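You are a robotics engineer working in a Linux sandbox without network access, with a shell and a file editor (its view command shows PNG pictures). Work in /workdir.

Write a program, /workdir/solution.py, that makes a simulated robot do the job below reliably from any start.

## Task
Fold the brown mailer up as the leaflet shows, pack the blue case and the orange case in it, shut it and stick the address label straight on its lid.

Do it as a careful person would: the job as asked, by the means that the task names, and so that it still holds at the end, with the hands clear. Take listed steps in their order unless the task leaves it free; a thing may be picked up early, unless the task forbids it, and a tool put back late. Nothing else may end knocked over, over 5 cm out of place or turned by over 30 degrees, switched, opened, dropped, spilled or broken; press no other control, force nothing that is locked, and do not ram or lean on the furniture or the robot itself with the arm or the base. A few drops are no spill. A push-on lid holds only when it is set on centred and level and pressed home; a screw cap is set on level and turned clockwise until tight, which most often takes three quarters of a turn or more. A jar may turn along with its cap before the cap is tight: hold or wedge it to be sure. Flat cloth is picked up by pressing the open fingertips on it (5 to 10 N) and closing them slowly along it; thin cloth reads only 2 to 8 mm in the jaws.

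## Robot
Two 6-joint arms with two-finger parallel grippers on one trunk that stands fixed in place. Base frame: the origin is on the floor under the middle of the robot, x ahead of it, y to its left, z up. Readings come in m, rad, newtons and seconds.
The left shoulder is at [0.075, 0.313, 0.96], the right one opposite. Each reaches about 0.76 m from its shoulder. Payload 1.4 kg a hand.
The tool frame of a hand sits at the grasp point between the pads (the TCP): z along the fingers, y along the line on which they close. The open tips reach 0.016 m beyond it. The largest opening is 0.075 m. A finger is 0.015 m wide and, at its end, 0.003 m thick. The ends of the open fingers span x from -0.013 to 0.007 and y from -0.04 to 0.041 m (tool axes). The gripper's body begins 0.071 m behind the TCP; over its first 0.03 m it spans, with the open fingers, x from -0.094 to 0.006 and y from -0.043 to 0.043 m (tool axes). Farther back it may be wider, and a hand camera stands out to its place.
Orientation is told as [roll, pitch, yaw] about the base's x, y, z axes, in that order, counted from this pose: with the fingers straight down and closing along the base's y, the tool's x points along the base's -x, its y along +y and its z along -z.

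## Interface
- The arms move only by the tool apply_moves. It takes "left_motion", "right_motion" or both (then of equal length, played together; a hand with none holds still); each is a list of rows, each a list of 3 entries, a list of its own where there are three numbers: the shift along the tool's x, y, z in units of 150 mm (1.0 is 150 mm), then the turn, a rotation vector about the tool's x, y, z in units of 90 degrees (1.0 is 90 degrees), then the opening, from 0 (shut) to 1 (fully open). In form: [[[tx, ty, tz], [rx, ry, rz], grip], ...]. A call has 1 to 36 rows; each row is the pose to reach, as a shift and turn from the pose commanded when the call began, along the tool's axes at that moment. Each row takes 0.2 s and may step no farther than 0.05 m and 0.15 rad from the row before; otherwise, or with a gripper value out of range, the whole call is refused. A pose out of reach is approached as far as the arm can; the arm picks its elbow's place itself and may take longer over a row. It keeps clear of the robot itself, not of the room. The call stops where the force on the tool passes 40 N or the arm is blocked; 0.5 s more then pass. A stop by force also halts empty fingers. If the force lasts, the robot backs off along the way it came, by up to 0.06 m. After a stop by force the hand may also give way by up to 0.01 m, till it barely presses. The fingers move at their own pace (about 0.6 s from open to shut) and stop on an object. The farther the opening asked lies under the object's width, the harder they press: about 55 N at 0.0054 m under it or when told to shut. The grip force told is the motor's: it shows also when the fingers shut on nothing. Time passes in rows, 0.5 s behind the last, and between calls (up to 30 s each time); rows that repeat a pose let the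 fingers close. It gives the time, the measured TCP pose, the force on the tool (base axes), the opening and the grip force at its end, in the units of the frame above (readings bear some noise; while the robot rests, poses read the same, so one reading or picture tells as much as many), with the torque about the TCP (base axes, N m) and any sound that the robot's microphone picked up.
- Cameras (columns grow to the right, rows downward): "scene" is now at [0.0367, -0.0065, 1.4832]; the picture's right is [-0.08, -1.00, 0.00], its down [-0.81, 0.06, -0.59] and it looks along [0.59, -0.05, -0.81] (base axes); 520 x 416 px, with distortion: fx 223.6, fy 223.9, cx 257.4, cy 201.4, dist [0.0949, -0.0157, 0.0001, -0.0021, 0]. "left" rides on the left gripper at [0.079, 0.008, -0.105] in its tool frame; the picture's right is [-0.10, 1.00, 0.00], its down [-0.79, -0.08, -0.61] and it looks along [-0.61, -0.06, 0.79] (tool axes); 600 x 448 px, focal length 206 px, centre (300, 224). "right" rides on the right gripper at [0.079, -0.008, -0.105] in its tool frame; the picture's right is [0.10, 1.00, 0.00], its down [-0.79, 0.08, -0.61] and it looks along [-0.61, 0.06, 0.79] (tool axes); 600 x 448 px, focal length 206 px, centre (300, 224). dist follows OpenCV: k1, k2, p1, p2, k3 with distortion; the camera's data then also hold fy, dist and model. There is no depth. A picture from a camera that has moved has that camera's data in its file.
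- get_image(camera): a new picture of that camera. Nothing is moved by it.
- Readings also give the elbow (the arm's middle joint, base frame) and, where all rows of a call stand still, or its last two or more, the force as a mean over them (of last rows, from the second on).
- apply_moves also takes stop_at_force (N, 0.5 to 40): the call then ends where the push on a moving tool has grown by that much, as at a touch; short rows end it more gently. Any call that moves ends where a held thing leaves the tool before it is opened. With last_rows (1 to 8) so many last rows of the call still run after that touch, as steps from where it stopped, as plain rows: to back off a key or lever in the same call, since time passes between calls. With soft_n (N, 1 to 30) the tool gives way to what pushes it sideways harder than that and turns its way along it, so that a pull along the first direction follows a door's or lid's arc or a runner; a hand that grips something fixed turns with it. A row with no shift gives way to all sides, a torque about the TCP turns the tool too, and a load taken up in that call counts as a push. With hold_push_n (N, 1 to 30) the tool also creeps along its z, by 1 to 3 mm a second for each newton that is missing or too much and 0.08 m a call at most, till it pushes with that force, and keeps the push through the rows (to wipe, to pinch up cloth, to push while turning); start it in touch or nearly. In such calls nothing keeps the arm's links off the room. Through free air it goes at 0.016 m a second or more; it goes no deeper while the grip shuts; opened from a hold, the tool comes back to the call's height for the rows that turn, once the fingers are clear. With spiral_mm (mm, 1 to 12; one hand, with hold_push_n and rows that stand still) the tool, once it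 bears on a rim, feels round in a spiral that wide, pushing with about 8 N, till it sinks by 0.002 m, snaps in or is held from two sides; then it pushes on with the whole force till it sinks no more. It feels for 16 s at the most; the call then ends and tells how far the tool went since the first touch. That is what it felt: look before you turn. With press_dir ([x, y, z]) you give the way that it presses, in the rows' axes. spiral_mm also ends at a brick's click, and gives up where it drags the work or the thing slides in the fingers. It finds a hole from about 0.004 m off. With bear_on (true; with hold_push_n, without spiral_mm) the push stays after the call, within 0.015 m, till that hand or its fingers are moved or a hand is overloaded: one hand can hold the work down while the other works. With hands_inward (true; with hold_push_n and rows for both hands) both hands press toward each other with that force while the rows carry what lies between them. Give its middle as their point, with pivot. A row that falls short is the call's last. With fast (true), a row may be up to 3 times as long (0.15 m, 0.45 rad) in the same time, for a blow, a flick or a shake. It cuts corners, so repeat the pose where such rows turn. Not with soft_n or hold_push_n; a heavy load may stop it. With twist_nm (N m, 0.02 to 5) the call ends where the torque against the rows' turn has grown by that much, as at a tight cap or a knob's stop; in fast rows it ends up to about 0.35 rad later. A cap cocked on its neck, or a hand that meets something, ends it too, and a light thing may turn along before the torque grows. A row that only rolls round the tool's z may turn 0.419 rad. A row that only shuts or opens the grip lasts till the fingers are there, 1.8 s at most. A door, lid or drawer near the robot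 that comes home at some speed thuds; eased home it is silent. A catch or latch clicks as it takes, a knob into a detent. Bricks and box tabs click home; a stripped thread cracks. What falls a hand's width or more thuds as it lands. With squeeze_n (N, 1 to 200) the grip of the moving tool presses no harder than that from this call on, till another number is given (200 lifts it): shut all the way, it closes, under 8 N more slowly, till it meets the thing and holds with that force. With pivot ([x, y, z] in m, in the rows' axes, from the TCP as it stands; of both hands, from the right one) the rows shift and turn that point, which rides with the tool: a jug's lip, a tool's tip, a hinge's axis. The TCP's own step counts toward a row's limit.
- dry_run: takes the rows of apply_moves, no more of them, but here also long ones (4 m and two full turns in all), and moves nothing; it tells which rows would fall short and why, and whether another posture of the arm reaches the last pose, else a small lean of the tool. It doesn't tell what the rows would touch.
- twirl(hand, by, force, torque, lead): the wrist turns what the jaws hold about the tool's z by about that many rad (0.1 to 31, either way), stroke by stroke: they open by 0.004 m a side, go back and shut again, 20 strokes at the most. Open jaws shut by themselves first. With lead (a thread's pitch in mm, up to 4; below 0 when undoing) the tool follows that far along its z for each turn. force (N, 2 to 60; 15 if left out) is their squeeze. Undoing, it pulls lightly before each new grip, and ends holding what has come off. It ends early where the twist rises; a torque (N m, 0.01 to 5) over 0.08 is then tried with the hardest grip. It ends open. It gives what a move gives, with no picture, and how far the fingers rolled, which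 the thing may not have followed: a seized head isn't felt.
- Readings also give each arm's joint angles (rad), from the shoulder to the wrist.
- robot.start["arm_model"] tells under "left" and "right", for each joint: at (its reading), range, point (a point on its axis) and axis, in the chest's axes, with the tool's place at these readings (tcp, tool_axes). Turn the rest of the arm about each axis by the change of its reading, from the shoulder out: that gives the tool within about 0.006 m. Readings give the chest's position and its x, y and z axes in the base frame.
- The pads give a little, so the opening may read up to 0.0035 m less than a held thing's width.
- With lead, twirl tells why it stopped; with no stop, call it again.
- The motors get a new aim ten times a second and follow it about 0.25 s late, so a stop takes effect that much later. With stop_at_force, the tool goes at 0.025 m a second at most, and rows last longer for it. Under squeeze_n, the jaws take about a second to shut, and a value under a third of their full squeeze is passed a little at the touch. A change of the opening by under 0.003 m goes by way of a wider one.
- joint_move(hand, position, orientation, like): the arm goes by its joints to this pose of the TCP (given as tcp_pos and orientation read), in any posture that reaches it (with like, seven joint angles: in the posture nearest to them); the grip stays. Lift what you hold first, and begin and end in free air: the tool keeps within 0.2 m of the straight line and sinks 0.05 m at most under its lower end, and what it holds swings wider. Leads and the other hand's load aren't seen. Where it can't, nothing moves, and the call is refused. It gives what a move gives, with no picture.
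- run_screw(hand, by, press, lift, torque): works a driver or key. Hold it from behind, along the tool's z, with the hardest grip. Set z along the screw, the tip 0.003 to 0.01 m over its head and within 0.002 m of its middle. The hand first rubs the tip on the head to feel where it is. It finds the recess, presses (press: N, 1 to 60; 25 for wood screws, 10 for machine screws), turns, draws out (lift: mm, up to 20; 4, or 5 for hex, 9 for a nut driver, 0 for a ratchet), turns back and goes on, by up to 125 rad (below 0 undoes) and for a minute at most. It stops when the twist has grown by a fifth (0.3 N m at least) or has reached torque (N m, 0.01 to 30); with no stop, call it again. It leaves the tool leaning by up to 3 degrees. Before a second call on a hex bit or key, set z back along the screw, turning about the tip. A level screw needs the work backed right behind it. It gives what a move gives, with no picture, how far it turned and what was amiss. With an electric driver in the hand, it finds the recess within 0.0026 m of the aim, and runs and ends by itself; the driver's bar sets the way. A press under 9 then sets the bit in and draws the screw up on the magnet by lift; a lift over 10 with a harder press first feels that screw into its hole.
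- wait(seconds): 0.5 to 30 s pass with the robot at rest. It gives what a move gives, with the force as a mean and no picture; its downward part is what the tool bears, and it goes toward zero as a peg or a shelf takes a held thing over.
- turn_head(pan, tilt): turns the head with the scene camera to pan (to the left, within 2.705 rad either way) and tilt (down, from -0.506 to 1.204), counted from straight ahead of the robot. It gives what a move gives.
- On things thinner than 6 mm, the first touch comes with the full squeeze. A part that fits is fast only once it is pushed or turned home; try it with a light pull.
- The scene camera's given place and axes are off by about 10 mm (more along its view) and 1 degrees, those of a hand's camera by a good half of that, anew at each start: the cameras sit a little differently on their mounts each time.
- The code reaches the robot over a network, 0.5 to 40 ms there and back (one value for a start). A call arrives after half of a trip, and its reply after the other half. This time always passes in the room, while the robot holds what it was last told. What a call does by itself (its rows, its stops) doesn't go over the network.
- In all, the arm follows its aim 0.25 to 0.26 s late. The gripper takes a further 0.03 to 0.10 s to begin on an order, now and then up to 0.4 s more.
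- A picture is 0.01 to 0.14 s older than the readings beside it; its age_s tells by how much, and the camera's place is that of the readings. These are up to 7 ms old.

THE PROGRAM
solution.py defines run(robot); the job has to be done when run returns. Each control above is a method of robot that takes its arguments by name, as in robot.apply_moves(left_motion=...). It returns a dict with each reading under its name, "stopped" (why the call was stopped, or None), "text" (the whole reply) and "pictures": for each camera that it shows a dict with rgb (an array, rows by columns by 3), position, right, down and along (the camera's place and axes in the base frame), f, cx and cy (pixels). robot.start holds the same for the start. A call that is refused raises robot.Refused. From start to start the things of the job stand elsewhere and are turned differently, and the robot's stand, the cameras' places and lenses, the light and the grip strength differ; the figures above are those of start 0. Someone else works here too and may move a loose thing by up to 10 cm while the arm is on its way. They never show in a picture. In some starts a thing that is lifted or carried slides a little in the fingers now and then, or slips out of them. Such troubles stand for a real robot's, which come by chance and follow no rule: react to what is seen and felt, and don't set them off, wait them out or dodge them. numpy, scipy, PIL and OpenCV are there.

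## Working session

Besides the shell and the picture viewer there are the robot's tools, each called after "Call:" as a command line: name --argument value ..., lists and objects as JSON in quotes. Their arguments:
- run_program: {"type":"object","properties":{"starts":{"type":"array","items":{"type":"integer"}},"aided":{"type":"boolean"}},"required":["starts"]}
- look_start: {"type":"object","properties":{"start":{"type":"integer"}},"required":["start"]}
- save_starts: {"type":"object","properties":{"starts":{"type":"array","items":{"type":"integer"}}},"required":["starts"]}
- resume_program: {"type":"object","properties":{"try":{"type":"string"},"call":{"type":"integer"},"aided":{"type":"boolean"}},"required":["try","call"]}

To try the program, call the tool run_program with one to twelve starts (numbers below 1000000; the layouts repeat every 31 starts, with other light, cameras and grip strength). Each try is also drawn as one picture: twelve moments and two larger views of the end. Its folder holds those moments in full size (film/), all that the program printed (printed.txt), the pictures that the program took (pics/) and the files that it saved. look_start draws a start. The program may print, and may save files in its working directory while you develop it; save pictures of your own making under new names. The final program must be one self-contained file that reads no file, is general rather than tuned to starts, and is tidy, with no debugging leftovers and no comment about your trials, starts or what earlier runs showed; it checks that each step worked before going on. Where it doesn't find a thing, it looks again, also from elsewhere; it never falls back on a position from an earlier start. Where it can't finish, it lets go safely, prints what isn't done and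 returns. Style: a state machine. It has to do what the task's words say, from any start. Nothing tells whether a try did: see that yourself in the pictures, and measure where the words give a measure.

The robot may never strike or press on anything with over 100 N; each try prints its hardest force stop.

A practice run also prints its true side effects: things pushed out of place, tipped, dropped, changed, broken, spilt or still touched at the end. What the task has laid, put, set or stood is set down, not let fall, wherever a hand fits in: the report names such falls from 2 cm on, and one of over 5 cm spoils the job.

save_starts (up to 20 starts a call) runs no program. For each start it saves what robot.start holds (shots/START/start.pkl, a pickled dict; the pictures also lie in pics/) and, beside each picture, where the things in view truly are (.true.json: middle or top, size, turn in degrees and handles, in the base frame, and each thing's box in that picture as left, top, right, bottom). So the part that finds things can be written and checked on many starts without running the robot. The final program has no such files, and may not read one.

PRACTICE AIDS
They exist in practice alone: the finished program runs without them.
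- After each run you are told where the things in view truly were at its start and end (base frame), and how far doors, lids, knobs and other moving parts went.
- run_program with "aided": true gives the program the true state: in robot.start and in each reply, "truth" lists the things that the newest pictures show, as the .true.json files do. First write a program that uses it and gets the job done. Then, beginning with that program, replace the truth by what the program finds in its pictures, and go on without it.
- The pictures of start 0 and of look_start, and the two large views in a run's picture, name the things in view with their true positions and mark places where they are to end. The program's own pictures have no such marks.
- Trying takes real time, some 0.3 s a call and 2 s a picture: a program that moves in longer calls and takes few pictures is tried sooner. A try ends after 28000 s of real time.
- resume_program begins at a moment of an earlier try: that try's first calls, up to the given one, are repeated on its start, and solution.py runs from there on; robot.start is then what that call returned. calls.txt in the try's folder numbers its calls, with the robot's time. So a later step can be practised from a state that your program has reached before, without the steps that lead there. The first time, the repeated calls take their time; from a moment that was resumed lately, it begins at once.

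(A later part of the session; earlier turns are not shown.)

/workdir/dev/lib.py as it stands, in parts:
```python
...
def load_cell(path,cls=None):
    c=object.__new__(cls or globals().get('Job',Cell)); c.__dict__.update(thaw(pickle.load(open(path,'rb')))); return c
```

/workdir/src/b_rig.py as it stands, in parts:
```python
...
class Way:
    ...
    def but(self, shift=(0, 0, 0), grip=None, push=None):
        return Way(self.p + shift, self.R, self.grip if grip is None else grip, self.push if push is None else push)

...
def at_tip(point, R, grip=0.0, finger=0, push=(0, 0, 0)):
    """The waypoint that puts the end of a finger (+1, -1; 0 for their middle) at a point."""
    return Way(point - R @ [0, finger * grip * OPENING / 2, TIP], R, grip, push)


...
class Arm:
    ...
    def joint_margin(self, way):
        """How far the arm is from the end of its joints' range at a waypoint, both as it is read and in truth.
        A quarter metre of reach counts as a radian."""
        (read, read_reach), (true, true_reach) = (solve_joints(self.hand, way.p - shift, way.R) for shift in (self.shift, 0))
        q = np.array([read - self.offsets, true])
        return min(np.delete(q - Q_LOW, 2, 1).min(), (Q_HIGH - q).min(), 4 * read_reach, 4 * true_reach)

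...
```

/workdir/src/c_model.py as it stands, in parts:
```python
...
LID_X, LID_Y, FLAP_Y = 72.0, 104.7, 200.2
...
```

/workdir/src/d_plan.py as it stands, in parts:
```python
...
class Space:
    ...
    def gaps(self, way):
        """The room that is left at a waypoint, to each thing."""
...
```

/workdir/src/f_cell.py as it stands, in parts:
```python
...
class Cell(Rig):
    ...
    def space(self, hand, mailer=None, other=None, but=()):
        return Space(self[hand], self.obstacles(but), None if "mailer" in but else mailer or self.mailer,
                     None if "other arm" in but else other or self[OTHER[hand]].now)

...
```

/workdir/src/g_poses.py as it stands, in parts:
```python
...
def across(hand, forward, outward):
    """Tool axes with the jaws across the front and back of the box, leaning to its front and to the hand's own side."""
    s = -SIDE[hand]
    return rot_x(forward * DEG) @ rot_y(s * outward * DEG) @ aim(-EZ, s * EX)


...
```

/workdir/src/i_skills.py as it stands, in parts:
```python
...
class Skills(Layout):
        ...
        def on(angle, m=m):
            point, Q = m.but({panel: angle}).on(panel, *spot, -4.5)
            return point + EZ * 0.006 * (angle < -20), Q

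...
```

```bash
cd /workdir && for s in 9 17 14; do echo "=== $s"; awk '/STATE pack/{p=1} p' runs/101_start$s/log.txt | grep -v "case\|in box\|belief" | cut -c1-170 | awk '/STATE fold_wings/{q=1} q' | head -62; done
```

```text
=== 9
 600 STATE fold_wings #340 at <x 457 y 90 yaw -78 plate 0 front 82 z 0 roll 0 pitch 0 back 84 lid -0> back 83 front 82 lbe 89 lfe 89 li 95 lo 89 lt 85 rbe 89 rfe 89 ri 10
 600   fit n347/0.87 m -5 1 -0 0d back 84(83) lid -0(1) flap 1(1) lw 1(1) rw 0(1)
 604   fit n339/0.91 m -5 1 -0 0d back 84(83) lid 0(1) flap 1(1)
 605   .hold_flap l(-24 64 163) lag(0 -0 -2) g60.3  | m -5 1 -0 0d
 606   .shut l(-25 65 163) lag(0 2 0) g13.1 flap 8 lid 4 | m -5 1 -0 0d
 607   .shut l(-24 61 161) lag(1 -2 -1) g2.0 flap 18 lid 8 | m -4 11 -0 0d
 608   .hold_flap l(-25 61 161) lag(0 -2 -2) g2.0  | m -4 11 -0 0d
 608   fit n316/0.87 m -3 1 -0 1d back 85(83) lid 5(8) flap 21(18)
 608 axes right right wing room 10 off 15
 615   .overbend r(100 43 109) lag(-3 -1 -3) g0.1 rw 30 | m -4 0 -0 1d
 616   .follow r(94 34 109) lag(1 4 -3) g0.1 rw 48 | m -4 0 -0 1d
 617   .follow r(76 21 109) lag(-2 -2 -3) g0.1 rw 87 | m -4 0 -0 1d
 618   .follow r(58 21 113) lag(-3 -3 1) g0.1 rw 117 | m -4 0 -0 1d
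 619   .follow r(49 27 112) lag(-3 -2 0) g0.1 rw 135 | m -4 0 -0 1d
 620   .follow r(40 44 111) lag(-0 -3 -1) g0.1 rw 172 | m -4 3 -0 1d
 620   .follow r(41 47 112) lag(1 -1 -0) g0.1  | m -4 3 -0 1d
 621   .overbend r(43 49 110) lag(3 1 -2) g0.1 l(-23 48 160) lag(2 -5 -2) g2.0  | m -4 4 -0 2d
 624   .overbend  | m -4 4 -0 2d
 625   .overbend r(42 47 110) lag(2 -0 -2) g0.1 l(-26 53 161) lag(-1 -0 -2) g2.0  | m -4 4 -0 2d
 626   .overbend r(89 27 110) lag(0 -0 -2) g0.1 rw 100 | m -4 4 -0 2d
 627   .overbend r(113 16 122) lag(0 -1 -5) g0.1  | m -4 4 -0 2d
 633   .ease l(-25 53 161) lag(0 -0 -1) g2.0  | m -4 4 1 2d
 635   .let_go l(-25 58 164) lag(-0 4 1) g59.8 flap 7 lid 1 | m -4 4 -0 2d
 636   .let_go l(-63 37 217) lag(-1 4 -1) g59.8  | m -4 4 -0 2d
 639   fit n369/0.88 m -4 1 -0 1d back 84(83) lid 1(1) flap 8(7) lw 1(1) rw 98(100)
 644   fit n331/0.85 m -4 1 -0 1d back 83(83) lid 2(1) flap 7(7)
 646   .hold_flap r(25 62 159) lag(0 -1 -7) g59.9  | m -4 1 -0 1d
 647   .shut r(23 64 157) lag(-2 -1 -5) g13.0 lid 4 | m -4 1 -0 1d
 648   .shut r(23 60 156) lag(-2 -4 -7) g2.0 flap 19 | m -3 7 -0 1d
 649   .hold_flap r(26 61 154) lag(1 -4 -8) g2.0  | m -3 7 -0 1d
 649   fit n333/0.87 m -4 1 -0 0d back 84(83) lid 4(7) flap 23(19)
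 649 axes left left wing room 9 off 14
 654   .go l(-97 79 116) lag(-2 1 -1) g0.1 lid 7 | m -4 1 -0 0d
 656   .overbend l(-100 47 112) lag(2 2 -0) g0.1 lw 23 | m -4 0 -0 1d
 657   .follow l(-95 38 113) lag(-2 7 0) g0.1 lw 42 | m -4 0 -0 1d
 658   .follow l(-78 27 113) lag(-0 3 1) g0.1 lw 83 | m -4 0 -0 1d
 658   .follow l(-61 26 114) lag(0 1 1) g0.1 lw 115 | m -4 0 -0 1d
 659   .follow l(-49 32 113) lag(2 1 1) g0.1 lw 138 | m -4 0 -0 1d
 660   .follow l(-40 47 111) lag(-0 -2 -1) g0.1 lw 169 | m -4 2 -0 0d
 661   .follow l(-39 47 110) lag(1 -2 -2) g0.1  | m -4 2 -0 0d
 662   .overbend l(-41 50 110) lag(-1 1 -2) g0.1 r(22 51 154) lag(-3 -8 -8) g2.0  | m -4 4 1 -1d
 665   .overbend flap 17 | m -4 4 1 -1d
 666   .overbend l(-40 50 111) lag(-0 1 -1) g0.1 r(26 59 154) lag(1 -0 -9) g2.0 flap 20 lw 166 | m -4 4 1 -1d
 668   .overbend l(-89 30 114) lag(-1 3 2) g0.1 lw 99 | m -4 4 -0 -1d
 669   .overbend l(-115 21 127) lag(-2 1 -1) g0.1  | m -4 4 -0 -1d
 674   .ease r(25 58 156) lag(0 -0 -7) g2.0  | m -4 4 -0 -1d
 676   .let_go r(23 59 161) lag(-2 0 -2) g59.6 flap 9 lid 1 | m -4 4 -0 -1d
 677   .let_go r(70 39 204) lag(-3 -2 -6) g59.6  | m -4 4 -0 -1d
 681   fit n427/0.90 m -5 1 -0 0d back 82(83) lid 1(1) flap 14(9) lw 99(99) rw 98(100)
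 681 STATE bend_flap #393 at <x 478 y 93 yaw -78 plate 0 front 82 z 0 roll 0 pitch 0 back 82 lid 1 flap 14> back 83 flap 9 front 82 lbe 89 lfe 89 li 95 lo 89 lt 84 lw 99 
 687   fit n381/0.89 m -5 1 -0 0d back 81(83) lid 1(1) flap 18(9)
 688   .hold_flap r(23 66 157) lag(-2 -0 -8) g60.5  | m -5 1 -0 0d
 689   .shut r(23 69 155) lag(-2 -0 -7) g20.3  | m -5 1 -0 0d
 690   .shut r(22 66 155) lag(-3 -4 -6) g2.1 flap 20 lid 6 | m -4 9 -0 1d
 691   .hold_flap r(23 65 153) lag(-2 -4 -9) g2.1  | m -4 9 1 1d
 692   .bend_flap r(23 75 151) lag(-2 -4 -6) g2.1 flap 42 lid -1 | m -4 9 1 1d
 694   .bend_flap r(23 90 146) lag(-2 -1 -2) g2.1 flap 72 | m -3 9 6 2d t6
 695   .bend_flap r(23 96 144) lag(-2 0 2) g2.1 flap 91 | m -3 9 9 2d t10
 696   .bend_flap r(23 97 138) lag(-2 -1 0) g2.1 lid 33 | m -3 18 25 2d t31
 698   .bend_flap r(21 62 155) lag(-4 -1 -3) g2.1 flap 57 lid 7 | m -3 11 -0 2d
 698   .ease r(22 62 155) lag(-3 -1 -3) g2.1  | m -3 11 -0 2d
 700   .let_go r(24 62 152) lag(-1 -1 -5) g59.9 flap 48 | m -3 11 -0 2d
=== 17
 566 STATE fold_wings #313 at <x 451 y 87 yaw -79 plate 0 front 82 z 0 roll 0 pitch 0 back 83 lid 1> back 83 front 82 lbe 89 lfe 89 li 95 lo 89 lt 84 rbe 89 rfe 89 ri 98 
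 566   fit n396/0.87 m 6 -2 -0 -0d back 83(83) lid 1(1) flap 0(1) lw 1(1) rw -1(1)
 570   fit n384/0.89 m 6 -2 -0 -0d back 83(83) lid 2(1) flap -0(1)
 572   .hold_flap l(-25 63 162) lag(0 -2 -4) g60.0  | m 6 -2 -0 -0d
 573   .shut l(-24 64 158) lag(1 -2 -4) g25.2 lid 4 | m 6 -2 -0 -0d
 574   .shut l(-25 62 158) lag(-0 -4 -4) g2.2 flap 17 lid 8 | m 5 8 -0 -1d
 575   .hold_flap l(-25 62 156) lag(-0 -5 -6) g2.3  | m 5 8 -0 -1d
 575   fit n352/0.89 m 6 -1 -0 -0d back 84(83) lid 6(8) flap 20(18)
 575 axes right right wing room 10 off 15
 582   .overbend r(100 44 114) lag(-3 -1 2) g0.0 rw 30 | m 6 -1 -0 -0d
 583   .follow r(94 36 114) lag(1 5 2) g0.0 rw 47 | m 6 -1 -0 -0d
 584   .follow r(77 25 114) lag(-1 1 2) g0.0 rw 84 | m 6 -1 -0 -0d
 585   .follow r(61 26 113) lag(0 1 1) g0.0 rw 114 | m 6 -1 -0 -0d
 586   .follow r(51 32 113) lag(0 1 1) g0.0 rw 136 | m 6 -1 -0 -0d
 586   .follow r(39 47 110) lag(-1 -2 -2) g0.0 rw 167 | m 5 3 -0 1d
 587   .follow r(40 48 111) lag(-0 -1 -1) g0.0  | m 5 3 -0 1d
 588   .overbend r(42 51 111) lag(2 3 -1) g0.0 l(-25 49 156) lag(-0 -8 -6) g2.3 rw 172 | m 6 3 1 2d
 590   .overbend  | m 6 3 1 2d
 592   .overbend r(42 50 110) lag(2 2 -2) g0.0 l(-26 54 156) lag(-2 -3 -6) g2.3 rw 169 | m 5 4 -0 2d
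 593   .overbend r(89 29 116) lag(1 2 3) g0.0 rw 99 | m 5 4 -0 2d
 594   .overbend r(114 18 124) lag(1 -0 -3) g0.0  | m 5 4 -0 2d
 600   .ease l(-27 54 158) lag(-2 -3 -5) g2.3  | m 6 4 1 1d
 602   .let_go l(-27 55 158) lag(-2 -2 -4) g59.5 flap 7 lid 1 | m 6 4 -0 1d
 602   .let_go l(-61 35 214) lag(0 -1 -4) g59.5  | m 6 4 -0 1d
 606   fit n423/0.90 m 7 -1 -0 -1d back 83(83) lid 2(1) flap 8(7) lw 1(1) rw 99(99)
 611   fit n381/0.87 m 7 -1 -0 -0d back 82(83) lid 3(1) flap 7(7)
 612   .hold_flap r(26 65 166) lag(1 1 1) g59.7  | m 7 -1 -0 -0d
 614   .shut r(26 67 162) lag(1 -0 -0) g24.8  | m 7 -1 -0 -0d
 615   .shut r(26 64 162) lag(1 -3 -0) g2.1 flap 20 lid 6 | m 7 8 -0 -0d
 616   .hold_flap r(26 63 161) lag(1 -4 -1) g2.1  | m 7 8 -0 -0d
 616   fit n389/0.91 m 7 -2 -0 -0d back 84(83) lid 5(6) flap 23(20)
 616 axes left left wing room 9 off 14
 622   .overbend l(-100 44 108) lag(3 -2 -4) g0.0 lw 25 | m 7 -3 -0 1d
 623   .follow l(-94 36 109) lag(-1 3 -4) g0.0 lw 45 | m 7 -3 -0 1d
 624   .follow l(-76 23 111) lag(2 -2 -1) g0.0 lw 87 | m 7 -3 -0 1d
 625   .follow l(-61 24 112) lag(-0 -2 -1) g0.0 lw 115 | m 7 -3 -0 1d
 626   .follow l(-50 32 112) lag(1 0 -0) g0.0 lw 138 | m 7 -2 1 1d
 627   .follow l(-40 48 112) lag(1 -2 -0) g0.0 lw 172 | m 7 1 -0 -1d
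 628   .follow l(-39 49 112) lag(1 -1 0) g0.0  | m 7 1 -0 -1d
 629   .overbend l(-42 51 112) lag(-2 1 -0) g0.0 r(24 51 161) lag(-1 -5 -1) g2.1  | m 7 2 -0 -1d
 631   .overbend  | m 7 2 -0 -1d
 632   .overbend l(-40 49 111) lag(0 -1 -1) g0.0 r(28 55 161) lag(3 -2 -1) g2.1  | m 7 2 -0 -1d
 634   .overbend l(-88 29 111) lag(0 0 -1) g0.0 lw 100 | m 7 2 -0 -1d
 635   .overbend l(-112 22 126) lag(1 1 -2) g0.0  | m 7 2 -0 -1d
 641   .ease r(25 53 162) lag(0 -3 0) g2.1  | m 7 2 1 -1d
 642   .let_go r(25 59 171) lag(0 3 9) g60.0 flap 8 lid 1 | m 7 2 -0 -1d
 643   .let_go r(74 40 211) lag(1 1 1) g60.0  | m 7 2 -0 -1d
 648   fit n453/0.86 m 6 -1 -0 -0d back 82(83) lid 0(1) flap 11(8) lw 100(100) rw 97(99)
 648 STATE bend_flap #366 at <x 477 y 94 yaw -80 plate 0 front 82 z 0 roll 0 pitch 0 back 82 lid 0 flap 11> back 83 flap 8 front 82 lbe 89 lfe 89 li 95 lo 89 lt 84 lw 100
 653   fit n409/0.80 m 6 -1 -0 -0d back 81(83) lid 0(1) flap 14(8)
 654   .hold_flap r(28 71 165) lag(3 1 0) g59.7  | m 6 -1 -0 -0d
 655   .shut r(28 73 162) lag(3 1 0) g26.2  | m 6 -1 -0 -0d
 657   .shut r(27 68 161) lag(2 -4 -1) g2.1 flap 21 lid 4 | m 6 10 1 -0d
 658   .hold_flap r(28 68 159) lag(3 -4 -2) g2.1  | m 6 10 1 -0d
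 659   .bend_flap r(26 76 156) lag(1 -4 -1) g2.1 flap 44 lid -2 | m 6 10 1 -0d t1
 660   .bend_flap r(26 91 149) lag(1 -1 0) g2.1 flap 73 | m 7 11 7 -0d t7
 661   .bend_flap r(27 97 143) lag(2 1 1) g2.1 flap 93 | m 7 11 9 -0d t9
 663   .bend_flap r(27 98 137) lag(2 0 -0) g2.1 lid 29 | m 6 20 25 -0d t30
 664   .bend_flap r(25 64 158) lag(0 1 1) g2.1 flap 59 lid 5 | m 6 13 -0 -0d
 665   .ease r(25 64 158) lag(0 1 1) g2.1  | m 6 13 -0 -0d
 666   .let_go r(25 65 159) lag(-0 2 2) g60.1 flap 49 lid 7 | m 6 13 -0 -0d
 667   .let_go r(74 23 188) lag(0 1 1) g60.1  | m 6 13 -0 -0d
=== 14
 618 STATE fold_wings #342 at <x 453 y 91 yaw -80 plate 0 front 82 z 0 roll 0 pitch 0 back 83 lid 1> back 83 front 82 lbe 89 lfe 89 li 96 lo 89 lt 84 rbe 89 rfe 89 ri 99 
 618   fit n399/0.88 m 1 -0 -0 -0d back 83(83) lid 1(1) flap 1(1) lw 1(1) rw 0(1)
 622   fit n374/0.89 m 1 -0 -0 -0d back 83(83) lid 1(1) flap -0(1)
 624   .hold_flap l(-26 65 164) lag(-1 -1 -1) g59.6  | m 1 -0 -0 -0d
 625   .shut l(-25 67 163) lag(0 0 1) g17.8 lid 5 | m 1 -0 -0 -0d
 626   .shut l(-26 64 161) lag(-1 -3 -1) g2.4 flap 19 | m 2 10 -0 -0d
 627   .hold_flap l(-27 63 161) lag(-2 -3 -1) g2.4  | m 2 10 -0 -0d
 627   fit n377/0.88 m 2 1 -0 0d back 84(83) lid 5(7) flap 21(19)
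 627 axes right right wing room 10 off 14
 634   .overbend r(100 45 111) lag(-3 -1 -1) g0.0 rw 28 | m 1 -0 -0 -1d
 635   .follow r(94 35 112) lag(1 3 0) g0.0 rw 48 | m 1 -0 -0 -1d
 636   .follow r(78 26 112) lag(0 1 -0) g0.0 rw 82 | m 1 -0 -0 -1d
 637   .follow r(63 27 112) lag(1 1 -0) g0.0 rw 112 | m 1 -0 -0 -1d
 638   .follow r(52 33 112) lag(0 2 -0) g0.0 rw 135 | m 1 -0 -0 -1d
 639   .follow r(42 48 111) lag(2 -1 -1) g0.0 lid 9 rw 151 | m -3 8 -0 2d
 640   .follow r(40 49 111) lag(-0 -0 -1) g0.0 rw 155 | m -3 8 -0 2d
 640   .overbend r(44 54 111) lag(3 5 -1) g0.0 l(-30 53 160) lag(-4 -4 -2) g2.4 flap 16 rw 167 | m -3 8 -0 2d
 643   .overbend  | m -3 8 -0 2d
 644   .overbend r(42 51 110) lag(2 2 -2) g0.0 l(-30 56 161) lag(-5 -0 -1) g2.4 rw 159 | m -3 8 -0 2d
 646   .overbend r(89 30 115) lag(0 1 2) g0.0 rw 94 | m -3 8 -0 2d
 646   .overbend r(114 20 124) lag(1 0 -3) g0.0  | m -3 8 -0 2d
 652   .ease l(-29 57 162) lag(-3 0 -0) g2.4  | m -2 9 1 1d
 654   .let_go l(-27 59 165) lag(-2 3 2) g59.5 flap 8 lid 1 | m -2 9 -0 1d
 655   .let_go l(-62 37 216) lag(1 1 -2) g59.5  | m -2 9 -0 1d
 658   fit n430/0.83 m 2 0 -0 -0d back 83(83) lid 0(1) flap 9(8) lw 0(1) rw 96(94)
 663   fit n398/0.82 m 2 0 -0 -0d back 84(83) lid 0(1) flap 8(8)
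 664   .hold_flap r(24 66 164) lag(-1 1 -2) g59.9  | m 2 0 -0 -0d
 666   .shut r(25 61 161) lag(0 -3 -1) g2.3 flap 20 lid 6 | m 2 5 -0 1d
 668   .hold_flap r(25 61 160) lag(0 -3 -2) g2.5  | m 2 5 -0 1d
 668   fit n399/0.84 m 1 0 -0 0d back 85(83) lid 2(6) flap 23(20)
 668 axes left left wing room 9 off 14
 674   .overbend l(-100 46 113) lag(2 -0 0) g0.2 lw 28 | m 1 -1 -0 0d
 676   .follow l(-95 36 114) lag(-2 4 1) g0.2 lw 50 | m 1 -1 -0 0d
 676   .follow l(-79 28 114) lag(-1 3 1) g0.2 lw 85 | m 1 -1 -0 0d
 677   .follow l(-63 29 114) lag(-2 3 1) g0.2 lw 117 | m 1 -1 -0 0d
 678   .follow l(-51 35 113) lag(-0 3 0) g0.2 lw 139 | m 1 0 -0 0d
 679   .follow l(-40 49 111) lag(0 -0 -1) g0.2 lw 165 | m 2 4 -0 -2d
 680   .follow l(-41 51 112) lag(-1 2 -0) g0.2 lw 168 | m 2 5 -0 -2d
 680   .overbend l(-42 54 113) lag(-2 4 0) g0.2 r(24 53 160) lag(-1 -5 -2) g2.5 lw 172 | m 1 5 -0 -3d
 683   .overbend  | m 1 5 -0 -3d
 684   .overbend l(-41 52 112) lag(-1 2 0) g0.2 r(26 56 160) lag(1 -2 -2) g2.5  | m 1 5 -0 -3d
 686   .overbend l(-90 31 116) lag(-2 2 3) g0.2 lw 99 | m 1 5 -0 -3d
 687   .overbend l(-115 22 130) lag(-2 1 2) g0.2  | m 1 5 -0 -3d
 693   .ease r(27 57 162) lag(2 -1 -0) g2.5  | m 2 5 -0 -2d
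 694   .let_go r(24 59 165) lag(-1 1 2) g59.8 flap 9 lid 1 | m 2 5 -0 -2d
 695   .let_go r(74 38 208) lag(1 -2 -2) g59.8  | m 2 5 -0 -2d
 700   fit n472/0.89 m 2 0 -0 -0d back 83(83) lid 0(1) flap 12(9) lw 100(99) rw 96(94)
 700 STATE bend_flap #394 at <x 481 y 99 yaw -80 plate 0 front 82 z 0 roll 0 pitch 0 back 83 lid 0 flap 12> back 83 flap 9 front 82 lbe 89 lfe 89 li 96 lo 89 lt 84 lw 99 
 705   fit n425/0.87 m 2 0 -0 -0d back 83(83) lid 0(1) flap 13(9)
 706   .hold_flap r(26 65 164) lag(1 -1 -1) g59.5  | m 2 0 -0 -0d
 708   .shut r(25 66 162) lag(-0 0 0) g11.4 flap 12 | m 2 0 -0 -0d
 710   .shut r(25 63 161) lag(-0 -3 -1) g2.4 flap 21 lid 5 | m 2 7 1 -0d
 710   .hold_flap r(25 63 160) lag(-0 -3 -2) g2.4  | m 2 7 -0 -0d
 712   .bend_flap r(25 76 156) lag(0 -3 -1) g2.4 flap 45 lid -2 | m 2 7 2 -0d t2
 713   .bend_flap r(24 90 148) lag(-1 -1 0) g2.4 flap 73 | m 2 7 8 1d t8
 714   .bend_flap r(25 96 143) lag(0 0 2) g2.4 flap 94 | m 2 7 9 1d t11
 715   .bend_flap r(23 97 140) lag(-2 -2 3) g2.4 flap 108 rw 84 | m 2 7 10 1d t11
 717   .bend_flap r(25 63 158) lag(-0 0 0) g2.4 flap 62 lid 1 | m 2 6 -0 -0d
 717   .ease r(24 63 158) lag(-1 -0 0) g2.4  | m 2 6 1 -0d
 719   .let_go r(24 62 157) lag(-1 -1 0) g60.5 flap 54 | m 2 6 -0 -0d
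 720   .let_go r(74 23 185) lag(0 1 -1) g60.5  | m 2 6 -0 -0d
 725   fit n493/0.84 m 1 0 -0 -0d back 84(82) lid -0(1) flap 49(54)
```

```bash
cd /workdir && cat src/d_plan.py; sed -n 130,180p src/c_model.py; cat dev/lib.py; for s in 9 17 14; do echo "=== $s"; awk '/STATE tuck_lid/{p=1} p' runs/101_start$s/log.txt | cut -c1-150 | head -24; done
```

```text
# ---------------------------------------------------------------- finding a way through the room

PARK = {h: Way([0.3, 0.42 * SIDE[h], 1.0], DOWN, 1.0) for h in HANDS}
TRUNK_X, TRUNK_Z = 0.18, 0.888
LOAD_RADIUS = 0.01


def best_of(options, gaps_of, enough):
    """Of some (cost, option) pairs the one that gains most: its least gap, up to enough, less its cost. Also that gap."""
    best, gain, room = None, -np.inf, -np.inf
    for cost, option in sorted(options, key=lambda pair: pair[0]):
        if enough - cost <= gain:
            break
        least = enough
        for gap in gaps_of(option):
            least = min(least, gap)
            if least - cost <= gain:
                break
        else:
            best, gain, room = option, least - cost, least
    return best, room


class Space:
    """What one arm has to keep clear of."""

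    def __init__(self, arm, blocks, mailer=None, other=None):
        self.arm, self.hand, self.blocks = arm, arm.hand, dict(blocks)
        self.frames = mailer.frames if mailer else {}
        self.other = arm_balls(OTHER[arm.hand], other) if other else None

    def gaps(self, way):
        """The room that is left at a waypoint, to each thing."""
        balls = arm_balls(self.hand, way)
        if self.arm.holds and self.arm.load is not None:
            balls = np.vstack([balls, np.c_[self.arm.load @ way.R.T + way.p, np.full(len(self.arm.load), LOAD_RADIUS)]])
        points, radius = balls[:, :3], balls[:, 3]
        gaps = {"joints": 0.4 * self.arm.joint_margin(way), "table": (points[:, 2] - radius).min() - TABLE,
                "trunk": (np.maximum(points[:, 0] - TRUNK_X, points[:, 2] - TRUNK_Z) - radius).min(),
                "shoulder": np.hypot(*(balls[CAMERA_BALL, :2] - shoulder(self.hand)[:2])) - 0.1}
        for name, block in self.blocks.items():
            gaps[name] = (block.distance(points) - radius).min()
        for name, (R, t) in self.frames.items():
            own = (points - t) @ R
            height = abs(own[:, 2] - CARD / 2)
            near = height - radius < 0.04
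            if near.any():
                aside = np.maximum(polygon_distance(own[near], PANELS[name][3]), 0)
                gaps[name] = (np.hypot(aside, height[near]) - radius[near]).min() - CARD / 2
        if self.other is not None:
            gaps["other arm"] = gap_between(balls, self.other) - 0.01
        return gaps

    def gap(self, way, but=()):
        return min(gap for name, gap in self.gaps(way).items() if name not in but)

    def line(self, a, b):
        """Waypoints from one pose to another: straight for the tool when they are close, else for the joints."""
        qa, qb = joints_for(self.hand, a.p, a.R), joints_for(self.hand, b.p, b.R)
        n = int(max(np.linalg.norm(b.p - a.p) / 0.025, abs(qb - qa).max() / 0.09)) + 1
        steps = np.linspace(0, 1, n + 1)[1:]
        if abs(qb - qa).max() < 0.9 and np.allclose(a.R, b.R):
            return [a.toward(b, t) for t in steps]
        return [Way(*chain(self.hand, qa + (qb - qa) * t)[:2], a.grip + (b.grip - a.grip) * t) for t in steps]

    def route(self, start, goal, margin=0.02):
        """A short clear chain of lines between two poses: by way of poses above and behind them, else of random ones."""
        if self.arm.joint_margin(goal) < -0.02:
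            raise Trouble("a pose is out of the %s arm's reach" % self.hand)
        ends = [(end, min(margin, self.gap(end) - 0.002)) for end in (start, goal)]

        def clear(way):
            return self.gap(way) >= min([margin] + [gap + 0.1 * np.linalg.norm(way.p - end.p) for end, gap in ends])

        detours = [end.but(EZ * up - end.R[:, 2] * back + EY * SIDE[self.hand] * out) for end in (start, goal)
                   for up, back, out in ((0.04, 0, 0), (0, 0.05, 0), (0.04, 0.08, 0), (0.1, 0, 0), (0.05, 0.02, 0.1))]
        detours += [Way([x, y * SIDE[self.hand], z], DOWN, goal.grip) for x, y, z in ((0.3, 0.42, 1.0), (0.33, 0.25, 0.95))]
        nodes, checked = [start, goal], {}
        random = np.random.default_rng(0)
        qa, qb = joints_for(self.hand, start.p, start.R), joints_for(self.hand, goal.p, goal.R)
        for spread in (0.1, 0.2, 0.3, 0.5, 0.7, 0):
            nodes += [way for way in detours if clear(way)]
            ways = self._search(nodes, checked, clear)
            if ways:
                return ways
            detours = [Way(*chain(self.hand, np.clip(qa + (qb - qa) * t + random.normal(0, spread, 6), Q_LOW + 0.08, Q_HIGH - 0.08))[:2],
                           goal.grip) for t in np.clip(random.uniform(-0.3, 1.3, 30), 0, 1)]

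    def _search(self, nodes, checked, clear):
        """The shortest way from the first node to the second, testing lines only as they come into question."""
        joints = np.array([joints_for(self.hand, way.p, way.R) for way in nodes]) * [1.5, 1.5, 1.5, 1, 1, 0.4]
        cost = np.linalg.norm(joints[:, None] - joints, axis=2) + 0.2
        for leg in checked:
            if not checked[leg]:
                cost[leg] = np.inf
        for _ in range(120):
            length, before = dijkstra(cost, indices=0, return_predecessors=True)
            if not np.isfinite(length[1]):
                break
            legs, i = [], 1
            while i:
                legs.insert(0, (before[i], i))
                i = before[i]
            for leg in legs:
                if leg not in checked:
                    ways = self.line(nodes[leg[0]], nodes[leg[1]])
                    order = sorted(range(len(ways)), key=lambda k: (k % 4, k))
                    checked[leg] = ways if all(clear(ways[k]) for k in order) else None
                if not checked[leg]:
                    cost[leg] = np.inf
                    break
            else:
                return [way for leg in legs for way in checked[leg]]
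        return R @ [x, y, z] / 1000 + t, R


def polygon_distance(points, outline):
    """Distance of plane points from a polygon, below zero inside it."""
    a, d = outline[None, :, :2], (np.roll(outline, -1, 0) - outline)[None, :, :2]
    w = points[:, None, :2] - a
    t = np.clip(np.sum(w * d, 2) / np.sum(d * d, 2), 0, 1)
    distance = np.linalg.norm(w - t[..., None] * d, axis=2).min(1)
    crossing = ((w[..., 1] < 0) != (w[..., 1] < d[..., 1])) & (w[..., 0] < w[..., 1] * d[..., 0] / (d[..., 1] + 1e-12))
    return np.where(crossing.sum(1) % 2, -distance, distance)


def clearing(way, mailer, panel):
    """How far beside a panel the fingers pass through its plane; below zero if they pierce it."""
    R, t = mailer.frames[panel]
    tip, back = (way.tip - t) @ R, -way.R[:, 2] @ R
    length = (CARD / 2 - tip[2]) / (back[2] + 1e-9)
    return polygon_distance((tip + back * length)[None], PANELS[panel][3])[0] if 0 < length < 0.08 else 1.0


def finger_balls():
    """Balls (x, y, z, radius) that fill one finger, with its pad in the plane y = 0."""
    balls = []
    for z, flare in ((14.5, -7), (11, -11), (6, -16), (0, -21), (-8, -28), (-18, -37), (-30, -49), (-44, -66), (-60, -90)):
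        r = min(1.5 + 0.13 * (14.5 - z), 11)
        balls += [(x, r, z, r) for x in np.linspace(flare + r, 6 - r, 2 + int((6 - flare) / (2 * r + 2)))]
    return np.array(balls + [(x, 11, -78, 13) for x in np.linspace(-81, -7, 4)]) / 1000


FINGER_BALLS = finger_balls()
HAND_BALLS = np.array([(x, y, -86, 16) for x in (-78, -55, -32, -10) for y in (-28, -9, 9, 28)]
                      + [(-44, 0, z, 31) for z in (-112, -135, -160, -185)]
                      + [(x, 0, -105, 12) for x in (0, 20, 40, 60)] + [(82, 0, -115, 27)]) / 1000
CAMERA_BALL = 2 * len(FINGER_BALLS) + len(HAND_BALLS) - 1


def arm_balls(hand, way):
    """Balls that fill an arm at a waypoint."""
    finger = FINGER_BALLS + [0, way.grip * OPENING / 2, 0, 0]
    balls = np.vstack([finger, finger * [1, -1, 1, 1], HAND_BALLS])
    balls[:, :3] = balls[:, :3] @ way.R.T + way.p
    points, axes = chain(hand, joints_for(hand, way.p, way.R))[2:]
    outward = SIDE[hand] * axes[4]
    links = [(*(points[4] + outward * d), 0.033) for d in (0.04, 0.065)] + [(*(points[3] + points[4]) / 2 + outward * 0.035, 0.036)]
    links += [(*(points[3] + (points[2] - points[3]) * t), 0.042 + 0.015 * t) for t in np.linspace(0, 1, 8)]
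    return np.vstack([balls, links])


def gap_between(a, b):
    return (np.linalg.norm(a[:, None, :3] - b[None, :, :3], axis=2) - a[:, 3:] - b[:, 3]).min()
import sys,os,glob,pickle,json,time
exec(compile(''.join(open(f).read() for f in sorted(glob.glob('/workdir/src/[a-y]_*.py')))+open('/workdir/dev/hooks.py').read().replace("open('log.txt', 'a')","sys.stdout"),'lib','exec'))
def overlay(view,things,scale=1,crop=None):
    im=cv2.resize(np.uint8(np.clip(view.rgb[...,::-1]*(0.7+0.3*view.open[...,None]),0,255)),None,fx=scale,fy=scale,interpolation=cv2.INTER_CUBIC); U=[]
    for t,col in things:
        i,p,n=skyline(view,t,rim_of(t)); u=(view.project(carried(t.slabs(),i,p))+.5)*scale-.5 if len(i) else []; U+=list(u)
        for q in u: cv2.circle(im,tuple(np.int32(q*8)),5,col,-1,cv2.LINE_AA,3)
    if crop and U:
        U=np.array(U); c=(U.min(0)+U.max(0))/2; s=max(np.ptp(U[:,0])/crop[0],np.ptp(U[:,1])/crop[1])*1.25; s=max(s,.6)
        im=cv2.warpAffine(im,np.array([[1/s,0,crop[0]/2-c[0]/s],[0,1/s,crop[1]/2-c[1]/s]]),crop,flags=cv2.INTER_AREA)
    elif crop: im=cv2.resize(im,crop)
    return im
def sheet(ims,n=5,f='/workdir/my/a.png',names=None):
    ims=[i.copy() for i in ims]
    for i,t in zip(ims,names or []): cv2.putText(i,str(t),(3,14),0,.45,(0,255,0),1)
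    while len(ims)%n: ims.append(ims[0]*0)
    cv2.imwrite(f,np.vstack([np.hstack(ims[i:i+n]) for i in range(0,len(ims),n)]))
def rundir(n): return sorted(glob.glob('/workdir/runs/%03d_*'%n[0]+str(n[1]) if isinstance(n,tuple) else '/workdir/runs/%03d_*'%n))[0]
def load_views(d):
    out=[]
    with open(d+'/views.pkl','rb') as f:
        while True:
            try: r=pickle.load(f)
            except EOFError: return out
            v=object.__new__(View); v.__dict__.update(r['view']); v.rgb=np.float32(cv2.imdecode(v.rgb,-1)); v.open=np.float32(cv2.imdecode(v.open,-1)); r['view']=v; out.append(r)
def load_cell(path,cls=None):
    c=object.__new__(cls or globals().get('Job',Cell)); c.__dict__.update(thaw(pickle.load(open(path,'rb')))); return c
=== 9
 706 STATE tuck_lid #409 at <x 488 y 93 yaw -76 plate 0 front 82 z 0 roll 0 pitch 0 back 85 lid 6 flap 58> back 82 flap 48 front 82 lbe 89 lfe 89 li 9
 710   fit n428/0.88 m -4 1 -0 1d back 84(82) lid 8(9) flap 59(48)
 711   .tuck_lid l(-12 81 179) lag(-0 1 -3) g75.2 lid 13 | m -4 1 -0 1d
 712   .tuck_lid l(-15 64 164) lag(-3 2 -6) g75.1 lid 19 | m -4 1 -0 1d
 714   .tuck_lid l(-17 47 148) lag(-5 -4 -3) g67.9 flap 62 lid 28 | m -4 1 -0 1d
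 715   .tuck_lid l(-16 39 147) lag(-4 -5 6) g49.8 flap 71 | m -4 1 -0 1d
 716   .tuck_lid l(-15 32 148) lag(-3 -8 16) g27.4 flap 78 lid 24 | m -4 1 -0 1d
 717   .tuck_lid l(-16 29 146) lag(-4 -9 20) g23.9 flap 82 | m -4 1 -0 1d
 718   .tuck_lid l(-15 -3 106) lag(-3 -19 -13) g23.6 flap 62 lid 65 | m -1 18 -0 -3d
 719   .tuck_lid l(-15 -10 98) lag(-3 -15 -12) g23.5 flap 58 lid 72 | m -1 18 -0 -3d
 720   .tuck_lid l(-16 -14 91) lag(-4 -6 -7) g29.1 lid 76 | m -1 18 -0 -3d
 721   .tuck_lid l(-17 -22 80) lag(-5 -6 -5) g37.4 flap 55 lid 79 | m -1 18 -0 -3d
 722   .tuck_lid l(-17 -25 75) lag(-5 -1 -3) g37.4 flap 52 lid 83 | m -1 18 -0 -3d
 723   .tuck_lid l(-18 -25 65) lag(-6 -2 -1) g45.3 flap 46 lid 87 | m -1 18 -0 -3d
 730   .tuck_lid r(45 -17 73) lag(0 -0 -1) g0.1  | m -1 18 -0 -4d
 732   .tuck_lid l(-33 -35 127) lag(-1 4 0) g67.1 flap 41 | m -1 18 -0 -4d
 737   .tuck_lid r(47 -18 56) lag(2 0 -2) g0.1 flap -14 lid 98 | m -1 18 -0 -4d
 738   .tuck_lid r(46 -23 54) lag(1 4 -4) g0.1 back 84 flap -25 | m -1 18 -0 -4d
 739   .ease r(46 -20 59) lag(1 7 1) g0.1 flap -14 | m -1 18 -0 -4d
 740   .lift_off r(48 -24 103) lag(3 3 -5) g0.1 flap -4 lid 72 | m -0 18 -0 -4d
 745 STATE check_lid #432 at <x 488 y 93 yaw -76 plate 0 front 88 z 0 roll 0 pitch 0 back 90 lid 90 flap 90> back 84 flap -4 front 82 lbe 89 lfe 90 li
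 745   fit n334/0.91 m -4 1 -0 1d back 86(84)
 745 peer room 30
 748   .go l(-78 6 128) lag(-2 3 1) g74.3 lid 58 | m -4 1 -0 1d
=== 17
 672 STATE tuck_lid #382 at <x 491 y 98 yaw -80 plate 0 front 82 z 0 roll 0 pitch 0 back 84 lid 6 flap 57> back 82 flap 49 front 82 lbe 89 lfe 89 li 9
 676   fit n468/0.85 m 6 -1 -0 0d back 82(82) lid 9(7) flap 60(49)
 677   .tuck_lid l(-12 77 175) lag(-0 -3 -7) g74.8  | m 6 -1 -0 0d
 678   .tuck_lid l(-14 62 163) lag(-2 -1 -7) g74.7 lid 20 | m 6 -1 -0 0d
 679   .tuck_lid l(-16 47 148) lag(-3 -4 -4) g67.7 flap 66 lid 27 | m 6 -1 -0 0d
 680   .tuck_lid l(-14 37 145) lag(-2 -7 4) g48.5 flap 76 | m 6 -1 -0 0d
 682   .tuck_lid l(-14 30 144) lag(-2 -11 13) g26.9 flap 87 | m 6 -1 -0 0d
 682   .tuck_lid l(-14 27 141) lag(-2 -11 15) g23.3 flap 96 | m 6 -1 -0 0d
 683   .tuck_lid l(-13 -4 108) lag(-1 -20 -11) g23.1 flap 72 lid 61 | m 8 15 -0 -5d
 685   .tuck_lid l(-14 -13 96) lag(-2 -18 -14) g24.1 flap 65 lid 70 | m 8 15 -0 -6d
 686   .tuck_lid l(-15 -18 87) lag(-2 -11 -10) g29.0 lid 75 | m 8 15 -0 -6d
 687   .tuck_lid l(-15 -23 78) lag(-3 -7 -7) g37.5 flap 57 lid 80 | m 8 15 -0 -6d
 688   .tuck_lid l(-16 -27 72) lag(-3 -4 -6) g37.7 flap 52 lid 84 | m 8 15 -0 -6d
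 688   .tuck_lid l(-16 -29 63) lag(-4 -6 -3) g44.8 flap 41 lid 88 | m 8 15 -0 -6d
 695   .tuck_lid r(46 -18 71) lag(1 -2 -4) g0.2  | m 8 15 -0 -6d
 697   .tuck_lid l(-32 -41 124) lag(0 -2 -3) g67.5  | m 8 15 -0 -6d
 701   .go l(-351 -131 243) lag(0 1 -1) g73.3 back 84 | m 8 15 -0 -6d
 702   .tuck_lid r(47 -20 60) lag(2 -1 2) g0.2 flap 4 lid 95 | m 8 15 -0 -6d
 703   .tuck_lid r(47 -24 60) lag(2 3 2) g0.2  | m 8 15 -0 -6d
 704   .ease r(46 -20 65) lag(1 6 7) g0.2 flap 13 | m 8 15 -0 -6d
 705   .lift_off r(46 -23 110) lag(1 4 3) g0.2 flap 21 lid 65 | m 8 15 -0 -6d
 710 STATE check_lid #405 at <x 491 y 98 yaw -80 plate 0 front 88 z 0 roll 0 pitch 0 back 90 lid 90 flap 90> back 84 flap 22 front 82 lbe 89 lfe 89 li
 710   fit n459/0.94 m 6 -0 -0 -0d back 86(84)
 710 peer room 30
=== 14
 725 STATE tuck_lid #410 at <x 486 y 99 yaw -80 plate 0 front 82 z 0 roll 0 pitch 0 back 84 lid -0 flap 49> back 82 flap 54 front 82 lbe 89 lfe 89 li 
 729   fit n462/0.84 m 1 0 -0 -0d back 84(82) lid -1(1) flap 49(54)
 730   .tuck_lid l(-11 85 187) lag(0 -0 1) g75.0  | m 1 0 -0 -0d
 731   .tuck_lid l(-14 67 173) lag(-2 1 -2) g75.0 flap 66 lid 7 | m 1 0 -0 -0d
 733   .tuck_lid l(-15 51 146) lag(-3 -1 -5) g67.9 flap 98 lid 12 | m 1 0 -0 -0d
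 734   .tuck_lid l(-15 46 143) lag(-3 3 2) g49.3 flap 108 | m 1 0 -0 -0d
 735   .tuck_lid l(-14 43 141) lag(-2 3 9) g28.1 flap 116 lid 8 | m 1 0 -0 -0d
 736   .tuck_lid l(-14 41 141) lag(-2 3 14) g24.6  | m 1 0 -0 -0d
 737   .tuck_lid l(-14 25 137) lag(-2 9 18) g24.5 lid 20 | m 1 0 -0 -0d
 738   .tuck_lid l(-11 -3 116) lag(1 -7 6) g24.2 lid 46 rw 87 | m 1 0 -0 -0d
 739   .tuck_lid l(-12 -12 100) lag(-0 -5 2) g29.6 flap 113 lid 58 | m 1 0 -0 -0d
 740   .tuck_lid l(-11 -22 86) lag(1 -6 1) g37.5 flap 96 lid 69 | m 1 1 -0 -0d
 741   .tuck_lid l(-12 -25 80) lag(0 -2 2) g37.5 flap 91 lid 75 | m 1 1 -0 -0d
 742   .tuck_lid l(-11 -25 66) lag(1 -1 -0) g44.6 flap 86 lid 84 | m 1 1 -0 -0d
 748   .tuck_lid r(48 -21 69) lag(3 -4 -6) g0.0 lid 91 | m 1 1 -0 -0d
 750   .tuck_lid l(-33 -38 128) lag(-1 1 2) g67.5  | m -1 -7 -0 4d
 755   .tuck_lid r(50 -21 55) lag(5 -2 -3) g0.0 flap 78 lid 100 | m -1 -7 -0 4d
 757   .tuck_lid r(49 -26 55) lag(4 1 -2) g0.0  | m -1 -7 -0 4d
 758   .ease r(47 -22 62) lag(2 4 4) g0.0 flap 81 lid 96 | m -1 -7 -0 4d
 759   .lift_off r(46 -25 106) lag(1 2 -2) g0.0  | m -1 -7 -0 4d
 763 STATE check_lid #433 at <x 486 y 99 yaw -80 plate 0 front 88 z 0 roll 0 pitch 0 back 90 lid 90 flap 90> back 83 flap 82 front 82 lbe 89 lfe 89 li
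 763   fit n398/0.94 m 3 0 -0 0d back 84(83)
 763 peer room 30
 768   fit n195/0.83 m 2 2 -2 -0d z 2() back 85(83) lid 94(94)
```

```bash
cd /workdir && cat > /tmp/t.py <<'E'
exec(open('/workdir/dev/lib.py').read())
c=load_cell('runs/101_start9/at_bend_flap.pkl')
for X in (455,470):
  m0=c.mailer.but(x=X/1000,back=81,**{'right wing':99,'left wing':99})
  for x in (25,10,0,-10):
    for ln in (44,35,25):
        out=[]
        for lid,tilt in ((8,20),(-8,35),(-22,72),(-24,85),(-24,95)):
            m=m0.but(lid=lid,flap=tilt+9-lid)
            mt=m0.but(lid=lid,flap=tilt+9-lid)
            w=at_tip(m.on("flap", x, FLAP_Y + 12)[0], m.R @ across('right', tilt, ln), 0.03)
            g=c.space('right',mt,but=('other arm',)).gaps(w)
            out.append('%3.0f/%4.2f'%(g['right wing']*1000 if 'right wing' in g else 99,c['right'].joint_margin(w)))
        print(X,x,ln,*out)
E
python /tmp/t.py
```

```text
455 25 44  39/0.19  32/0.33  -1/0.58  -9/0.34  -9/0.12
455 25 35  41/0.14  36/0.29   6/0.59  -0/0.35  -3/0.11
455 25 25  43/0.06  39/0.23  14/0.59  10/0.38   7/0.13
455 10 44  50/0.17  40/0.31   7/0.59   1/0.36  -6/0.14
455 10 35  53/0.11  46/0.26  17/0.59  11/0.37   6/0.14
455 10 25  60/0.04  51/0.20  27/0.56  23/0.41  19/0.16
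455 0 44  56/0.16  46/0.29  14/0.58   7/0.37   3/0.16
455 0 35  64/0.10  53/0.25  25/0.57  19/0.39  15/0.16
455 0 25  78/0.02  60/0.18  36/0.53  31/0.43  28/0.18
455 -10 44  63/0.15  52/0.28  21/0.56  13/0.39   8/0.18
455 -10 35  71/0.08  60/0.23  33/0.55  27/0.40  22/0.18
455 -10 25  85/0.00  73/0.16  45/0.51  36/0.45  28/0.20
470 25 44  39/0.14  32/0.28  -1/0.57  -9/0.38  -9/0.16
470 25 35  41/0.09  36/0.24   6/0.58  -0/0.38  -3/0.15
470 25 25  43/0.02  39/0.18  14/0.54  10/0.42   7/0.17
470 10 44  50/0.12  40/0.26   7/0.55   1/0.40  -6/0.19
470 10 35  53/0.07  46/0.22  17/0.55  11/0.41   6/0.18
470 10 25  60/-0.01  51/0.16  27/0.51  23/0.45  19/0.20
470 0 44  56/0.11  46/0.24  14/0.54   7/0.41   3/0.20
470 0 35  64/0.05  53/0.20  25/0.53  19/0.42  15/0.20
470 0 25  78/-0.02  60/0.14  36/0.49  31/0.46  28/0.22
470 -10 44  63/0.10  52/0.23  21/0.52  13/0.43   8/0.22
470 -10 35  71/0.04  60/0.19  33/0.51  27/0.44  22/0.22
470 -10 25  85/-0.04  73/0.12  45/0.47  36/0.48  28/0.24
```

```bash
cd /workdir && for d in $(grep -l "STATE tuck_lid" runs/{09[5-9],10*}_*/log.txt); do echo "== $d"; awk '/STATE tuck_lid/{p=1} /STATE check_lid/{p=0} p' $d | grep "tuck_lid l" | sed -n '4,6p;8,9p' | sed -E 's/.*lag//; s/\|.*//' | tr '\n' ';'; echo; done 2>/dev/null | cut -c1-230; grep -h "held label\|stuck label\|true label\|  sight\| sight " runs/101_*/log.txt | cut -c1-330
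```

```text
== runs/095_start0/log.txt
(-0 5 5) g49.0 flap 106 lid 9 ;(-0 4 12) g27.6 flap 113 lid 6 ;(-0 7 15) g23.7 flap 121 ;(2 5 9) g23.8 back 91 flap 141 lid 20 ;(3 10 13) g29.4 flap 138 lid 26 ;
== runs/095_start10/log.txt
(-1 3 1) g49.2 flap 110 ;(-1 3 9) g27.6 flap 117 lid 6 ;(0 5 13) g24.0 flap 123 ;(3 5 10) g23.8 back 91 flap 140 lid 20 ;(3 9 10) g29.1 lid 28 ;
== runs/097_start5/log.txt
(-1 2 2) g49.2 flap 107 ;(-1 3 9) g27.5 flap 114 lid 7 ;(-1 6 14) g24.3 flap 117 ;(1 -6 8) g24.3 lid 43 ;(0 -4 2) g29.5 flap 114 lid 57 ;
== runs/097_start6/log.txt

== runs/101_start11/log.txt
(-4 -5 -2) g49.3 flap 110 ;(-2 -8 5) g18.2 flap 116 lid 29 ;(-1 -4 8) g23.3  ;(-6 -10 -8) g27.4 flap 99 lid 63 ;(-4 -6 -6) g28.9 flap 93 lid 71 ;
== runs/101_start13/log.txt
(-3 -5 0) g48.3 flap 103 lid 23 ;(-1 -8 5) g27.6 flap 116 lid 17 ;(-1 -4 8) g21.6 flap 130 ;(-1 1 3) g23.1 back 83 lid 40 ;(-0 5 7) g27.7 flap 134 lid 46 ;
== runs/101_start14/log.txt
(-3 3 2) g49.3 flap 108 ;(-2 3 9) g28.1 flap 116 lid 8 ;(-2 3 14) g24.6  ;(1 -7 6) g24.2 lid 46 rw 87 ;(-0 -5 2) g29.6 flap 113 lid 58 ;
== runs/101_start15/log.txt
(-0 0 7) g48.8 flap 90 ;(-0 -1 15) g27.1 flap 102 lid 17 ;(0 -1 15) g23.4 flap 114 lid 14 ;(2 -11 -2) g24.2 flap 112 lid 55 ;(1 -10 -7) g28.0 flap 96 lid 70 ;
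== runs/101_start16/log.txt

== runs/101_start17/log.txt
(-2 -7 4) g48.5 flap 76 ;(-2 -11 13) g26.9 flap 87 ;(-2 -11 15) g23.3 flap 96 ;(-2 -18 -14) g24.1 flap 65 lid 70 ;(-2 -11 -10) g29.0 lid 75 ;
== runs/101_start20/log.txt
(-1 -3 8) g48.5 flap 82 ;(0 -5 16) g26.8 flap 92 lid 20 ;(-0 -6 18) g24.1 flap 102 ;(2 -2 6) g24.3 lid 40 ;(3 1 7) g29.9 lid 47 ;
== runs/101_start21/log.txt
(-1 3 2) g49.2 flap 111 ;(-1 1 9) g27.6 flap 117 lid 8 ;(-1 1 15) g25.3  ;(1 1 14) g24.0 lid 38 ;(1 -8 -2) g28.3 flap 111 lid 62 ;
== runs/101_start8/log.txt
(-3 -7 6) g49.4 flap 76 ;(-3 -13 14) g27.7 flap 84 ;(-3 -15 15) g23.8 flap 92 ;(-1 -14 -12) g23.7 flap 65 lid 70 ;(-2 -7 -9) g29.1 lid 76 ;
== runs/101_start9/log.txt
(-4 -5 6) g49.8 flap 71 ;(-3 -8 16) g27.4 flap 78 lid 24 ;(-4 -9 20) g23.9 flap 82 ;(-3 -15 -12) g23.5 flap 58 lid 72 ;(-4 -6 -7) g29.1 lid 76 ;
1114 held label <x 474 y 74 z 98 yaw -79 pitch -30> <x 473 y 72 z 97 yaw -80 pitch -30> n44/0.94 sd 1.4 1.1 2.6 1.9 3.2 {'name': 'address label', 'centre': [0.478, 0.07, 0.83], 'size': [0.05, 0.07, 0.0], 'yaw': -80.0, 'tilt': 36, 'foot_top_z': [0.809, 0.85]}
1150 stuck label 0.96 <x 452 y 70 z 58 yaw -80> n58/1.00 sd 0.6 0.6 1.3 [17.6 12.8 58. ] -1.371
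1150 true label [18.8  7.6 56. ] turn -1.000 tilt 3 [0.795, 0.798]
 841 held label <x 473 y 71 z 98 yaw -76 pitch -30> <x 490 y 79 z 98 yaw -77 pitch -30> n18/0.33 sd 2.8 1.6 2.8 3.1 3.8 {'name': 'address label', 'centre': [0.465, 0.077, 0.837], 'size': [0.05, 0.07, 0.0], 'yaw': -76.0, 'tilt': 34, 'foot_top_z': [0.817, 0.856]}
 841 sight the right hand doesn't hold the label
 876 stuck label 0.99 <x 441 y 55 z 58 yaw -79> n55/0.95 sd 0.7 0.7 1.7 [21.2  6.5 58. ] 0.709
 876 true label [19.9  7.  61. ] turn -1.000 tilt 6 [0.799, 0.806]
 797 held label <x 495 y 87 z 98 yaw -76 pitch -30> <x 489 y 84 z 98 yaw -76 pitch -31> n42/0.98 sd 1.3 1.0 2.4 1.9 3.2 {'name': 'address label', 'centre': [0.492, 0.083, 0.838], 'size': [0.05, 0.07, 0.0], 'yaw': -77.0, 'tilt': 34, 'foot_top_z': [0.818, 0.857]}
 833 stuck label 0.97 <x 483 y 83 z 58 yaw -78> n58/1.00 sd 0.5 0.6 1.3 [19.4  9.5 58. ] -0.903
 833 true label [19.6  0.3 56. ] turn -1.000 tilt 3 [0.795, 0.798]
 692 held label <x 485 y 83 z 98 yaw -76 pitch -30> <x 483 y 77 z 97 yaw -76 pitch -31> n45/0.94 sd 1.2 1.1 2.5 1.9 3.0 {'name': 'address label', 'centre': [0.485, 0.082, 0.835], 'size': [0.05, 0.07, 0.0], 'yaw': -76.0, 'tilt': 34, 'foot_top_z': [0.816, 0.854]}
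 728 stuck label 0.97 <x 466 y 76 z 58 yaw -77> n58/1.00 sd 0.5 0.6 1.3 [17.9  9.  58. ] -0.207
 728 true label [19.2  2.4 56. ] turn 0.000 tilt 3 [0.795, 0.798]
 739 held label <x 521 y 81 z 98 yaw -86 pitch -30> <x 519 y 80 z 98 yaw -85 pitch -31> n45/1.00 sd 1.1 0.9 2.2 1.8 2.8 {'name': 'address label', 'centre': [0.521, 0.076, 0.842], 'size': [0.05, 0.07, 0.0], 'yaw': -86.0, 'tilt': 33, 'foot_top_z': [0.823, 0.86]}
 805 held label <x 501 y 80 z 98 yaw -75 pitch -30> <x 523 y 88 z 98 yaw -69 pitch -30> n10/0.17 sd 2.7 1.9 2.9 3.6 4.0 {'name': 'address label', 'centre': [0.503, 0.075, 0.834], 'size': [0.05, 0.07, 0.0], 'yaw': -75.0, 'tilt': 34, 'foot_top_z': [0.814, 0.853]}
 805 sight the right hand doesn't hold the label
 842 stuck label 0.97 <x 479 y 66 z 58 yaw -77> n58/1.00 sd 0.5 0.6 1.3 [21.  11.7 58. ] -0.800
 842 true label [21.3 11.2 56. ] turn 0.000 tilt 3 [0.796, 0.798]
 715 held label <x 480 y 84 z 98 yaw -78 pitch -30> <x 477 y 80 z 98 yaw -78 pitch -31> n42/0.98 sd 1.3 1.0 2.4 1.9 3.1 {'name': 'address label', 'centre': [0.479, 0.082, 0.837], 'size': [0.05, 0.07, 0.0], 'yaw': -79.0, 'tilt': 33, 'foot_top_z': [0.817, 0.856]}
 753 stuck label 0.98 <x 458 y 75 z 58 yaw -80> n58/1.00 sd 0.6 0.6 1.4 [19.6  8.6 58. ] -0.537
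 753 true label [20.8  2.1 56. ] turn 0.000 tilt 3 [0.795, 0.798]
 773 held label <x 520 y 77 z 98 yaw -81 pitch -30> <x 519 y 77 z 97 yaw -82 pitch -30> n45/0.94 sd 1.3 1.0 2.5 1.8 3.2 {'name': 'address label', 'centre': [0.522, 0.081, 0.831], 'size': [0.05, 0.07, 0.0], 'yaw': -80.0, 'tilt': 34, 'foot_top_z': [0.812, 0.851]}
```

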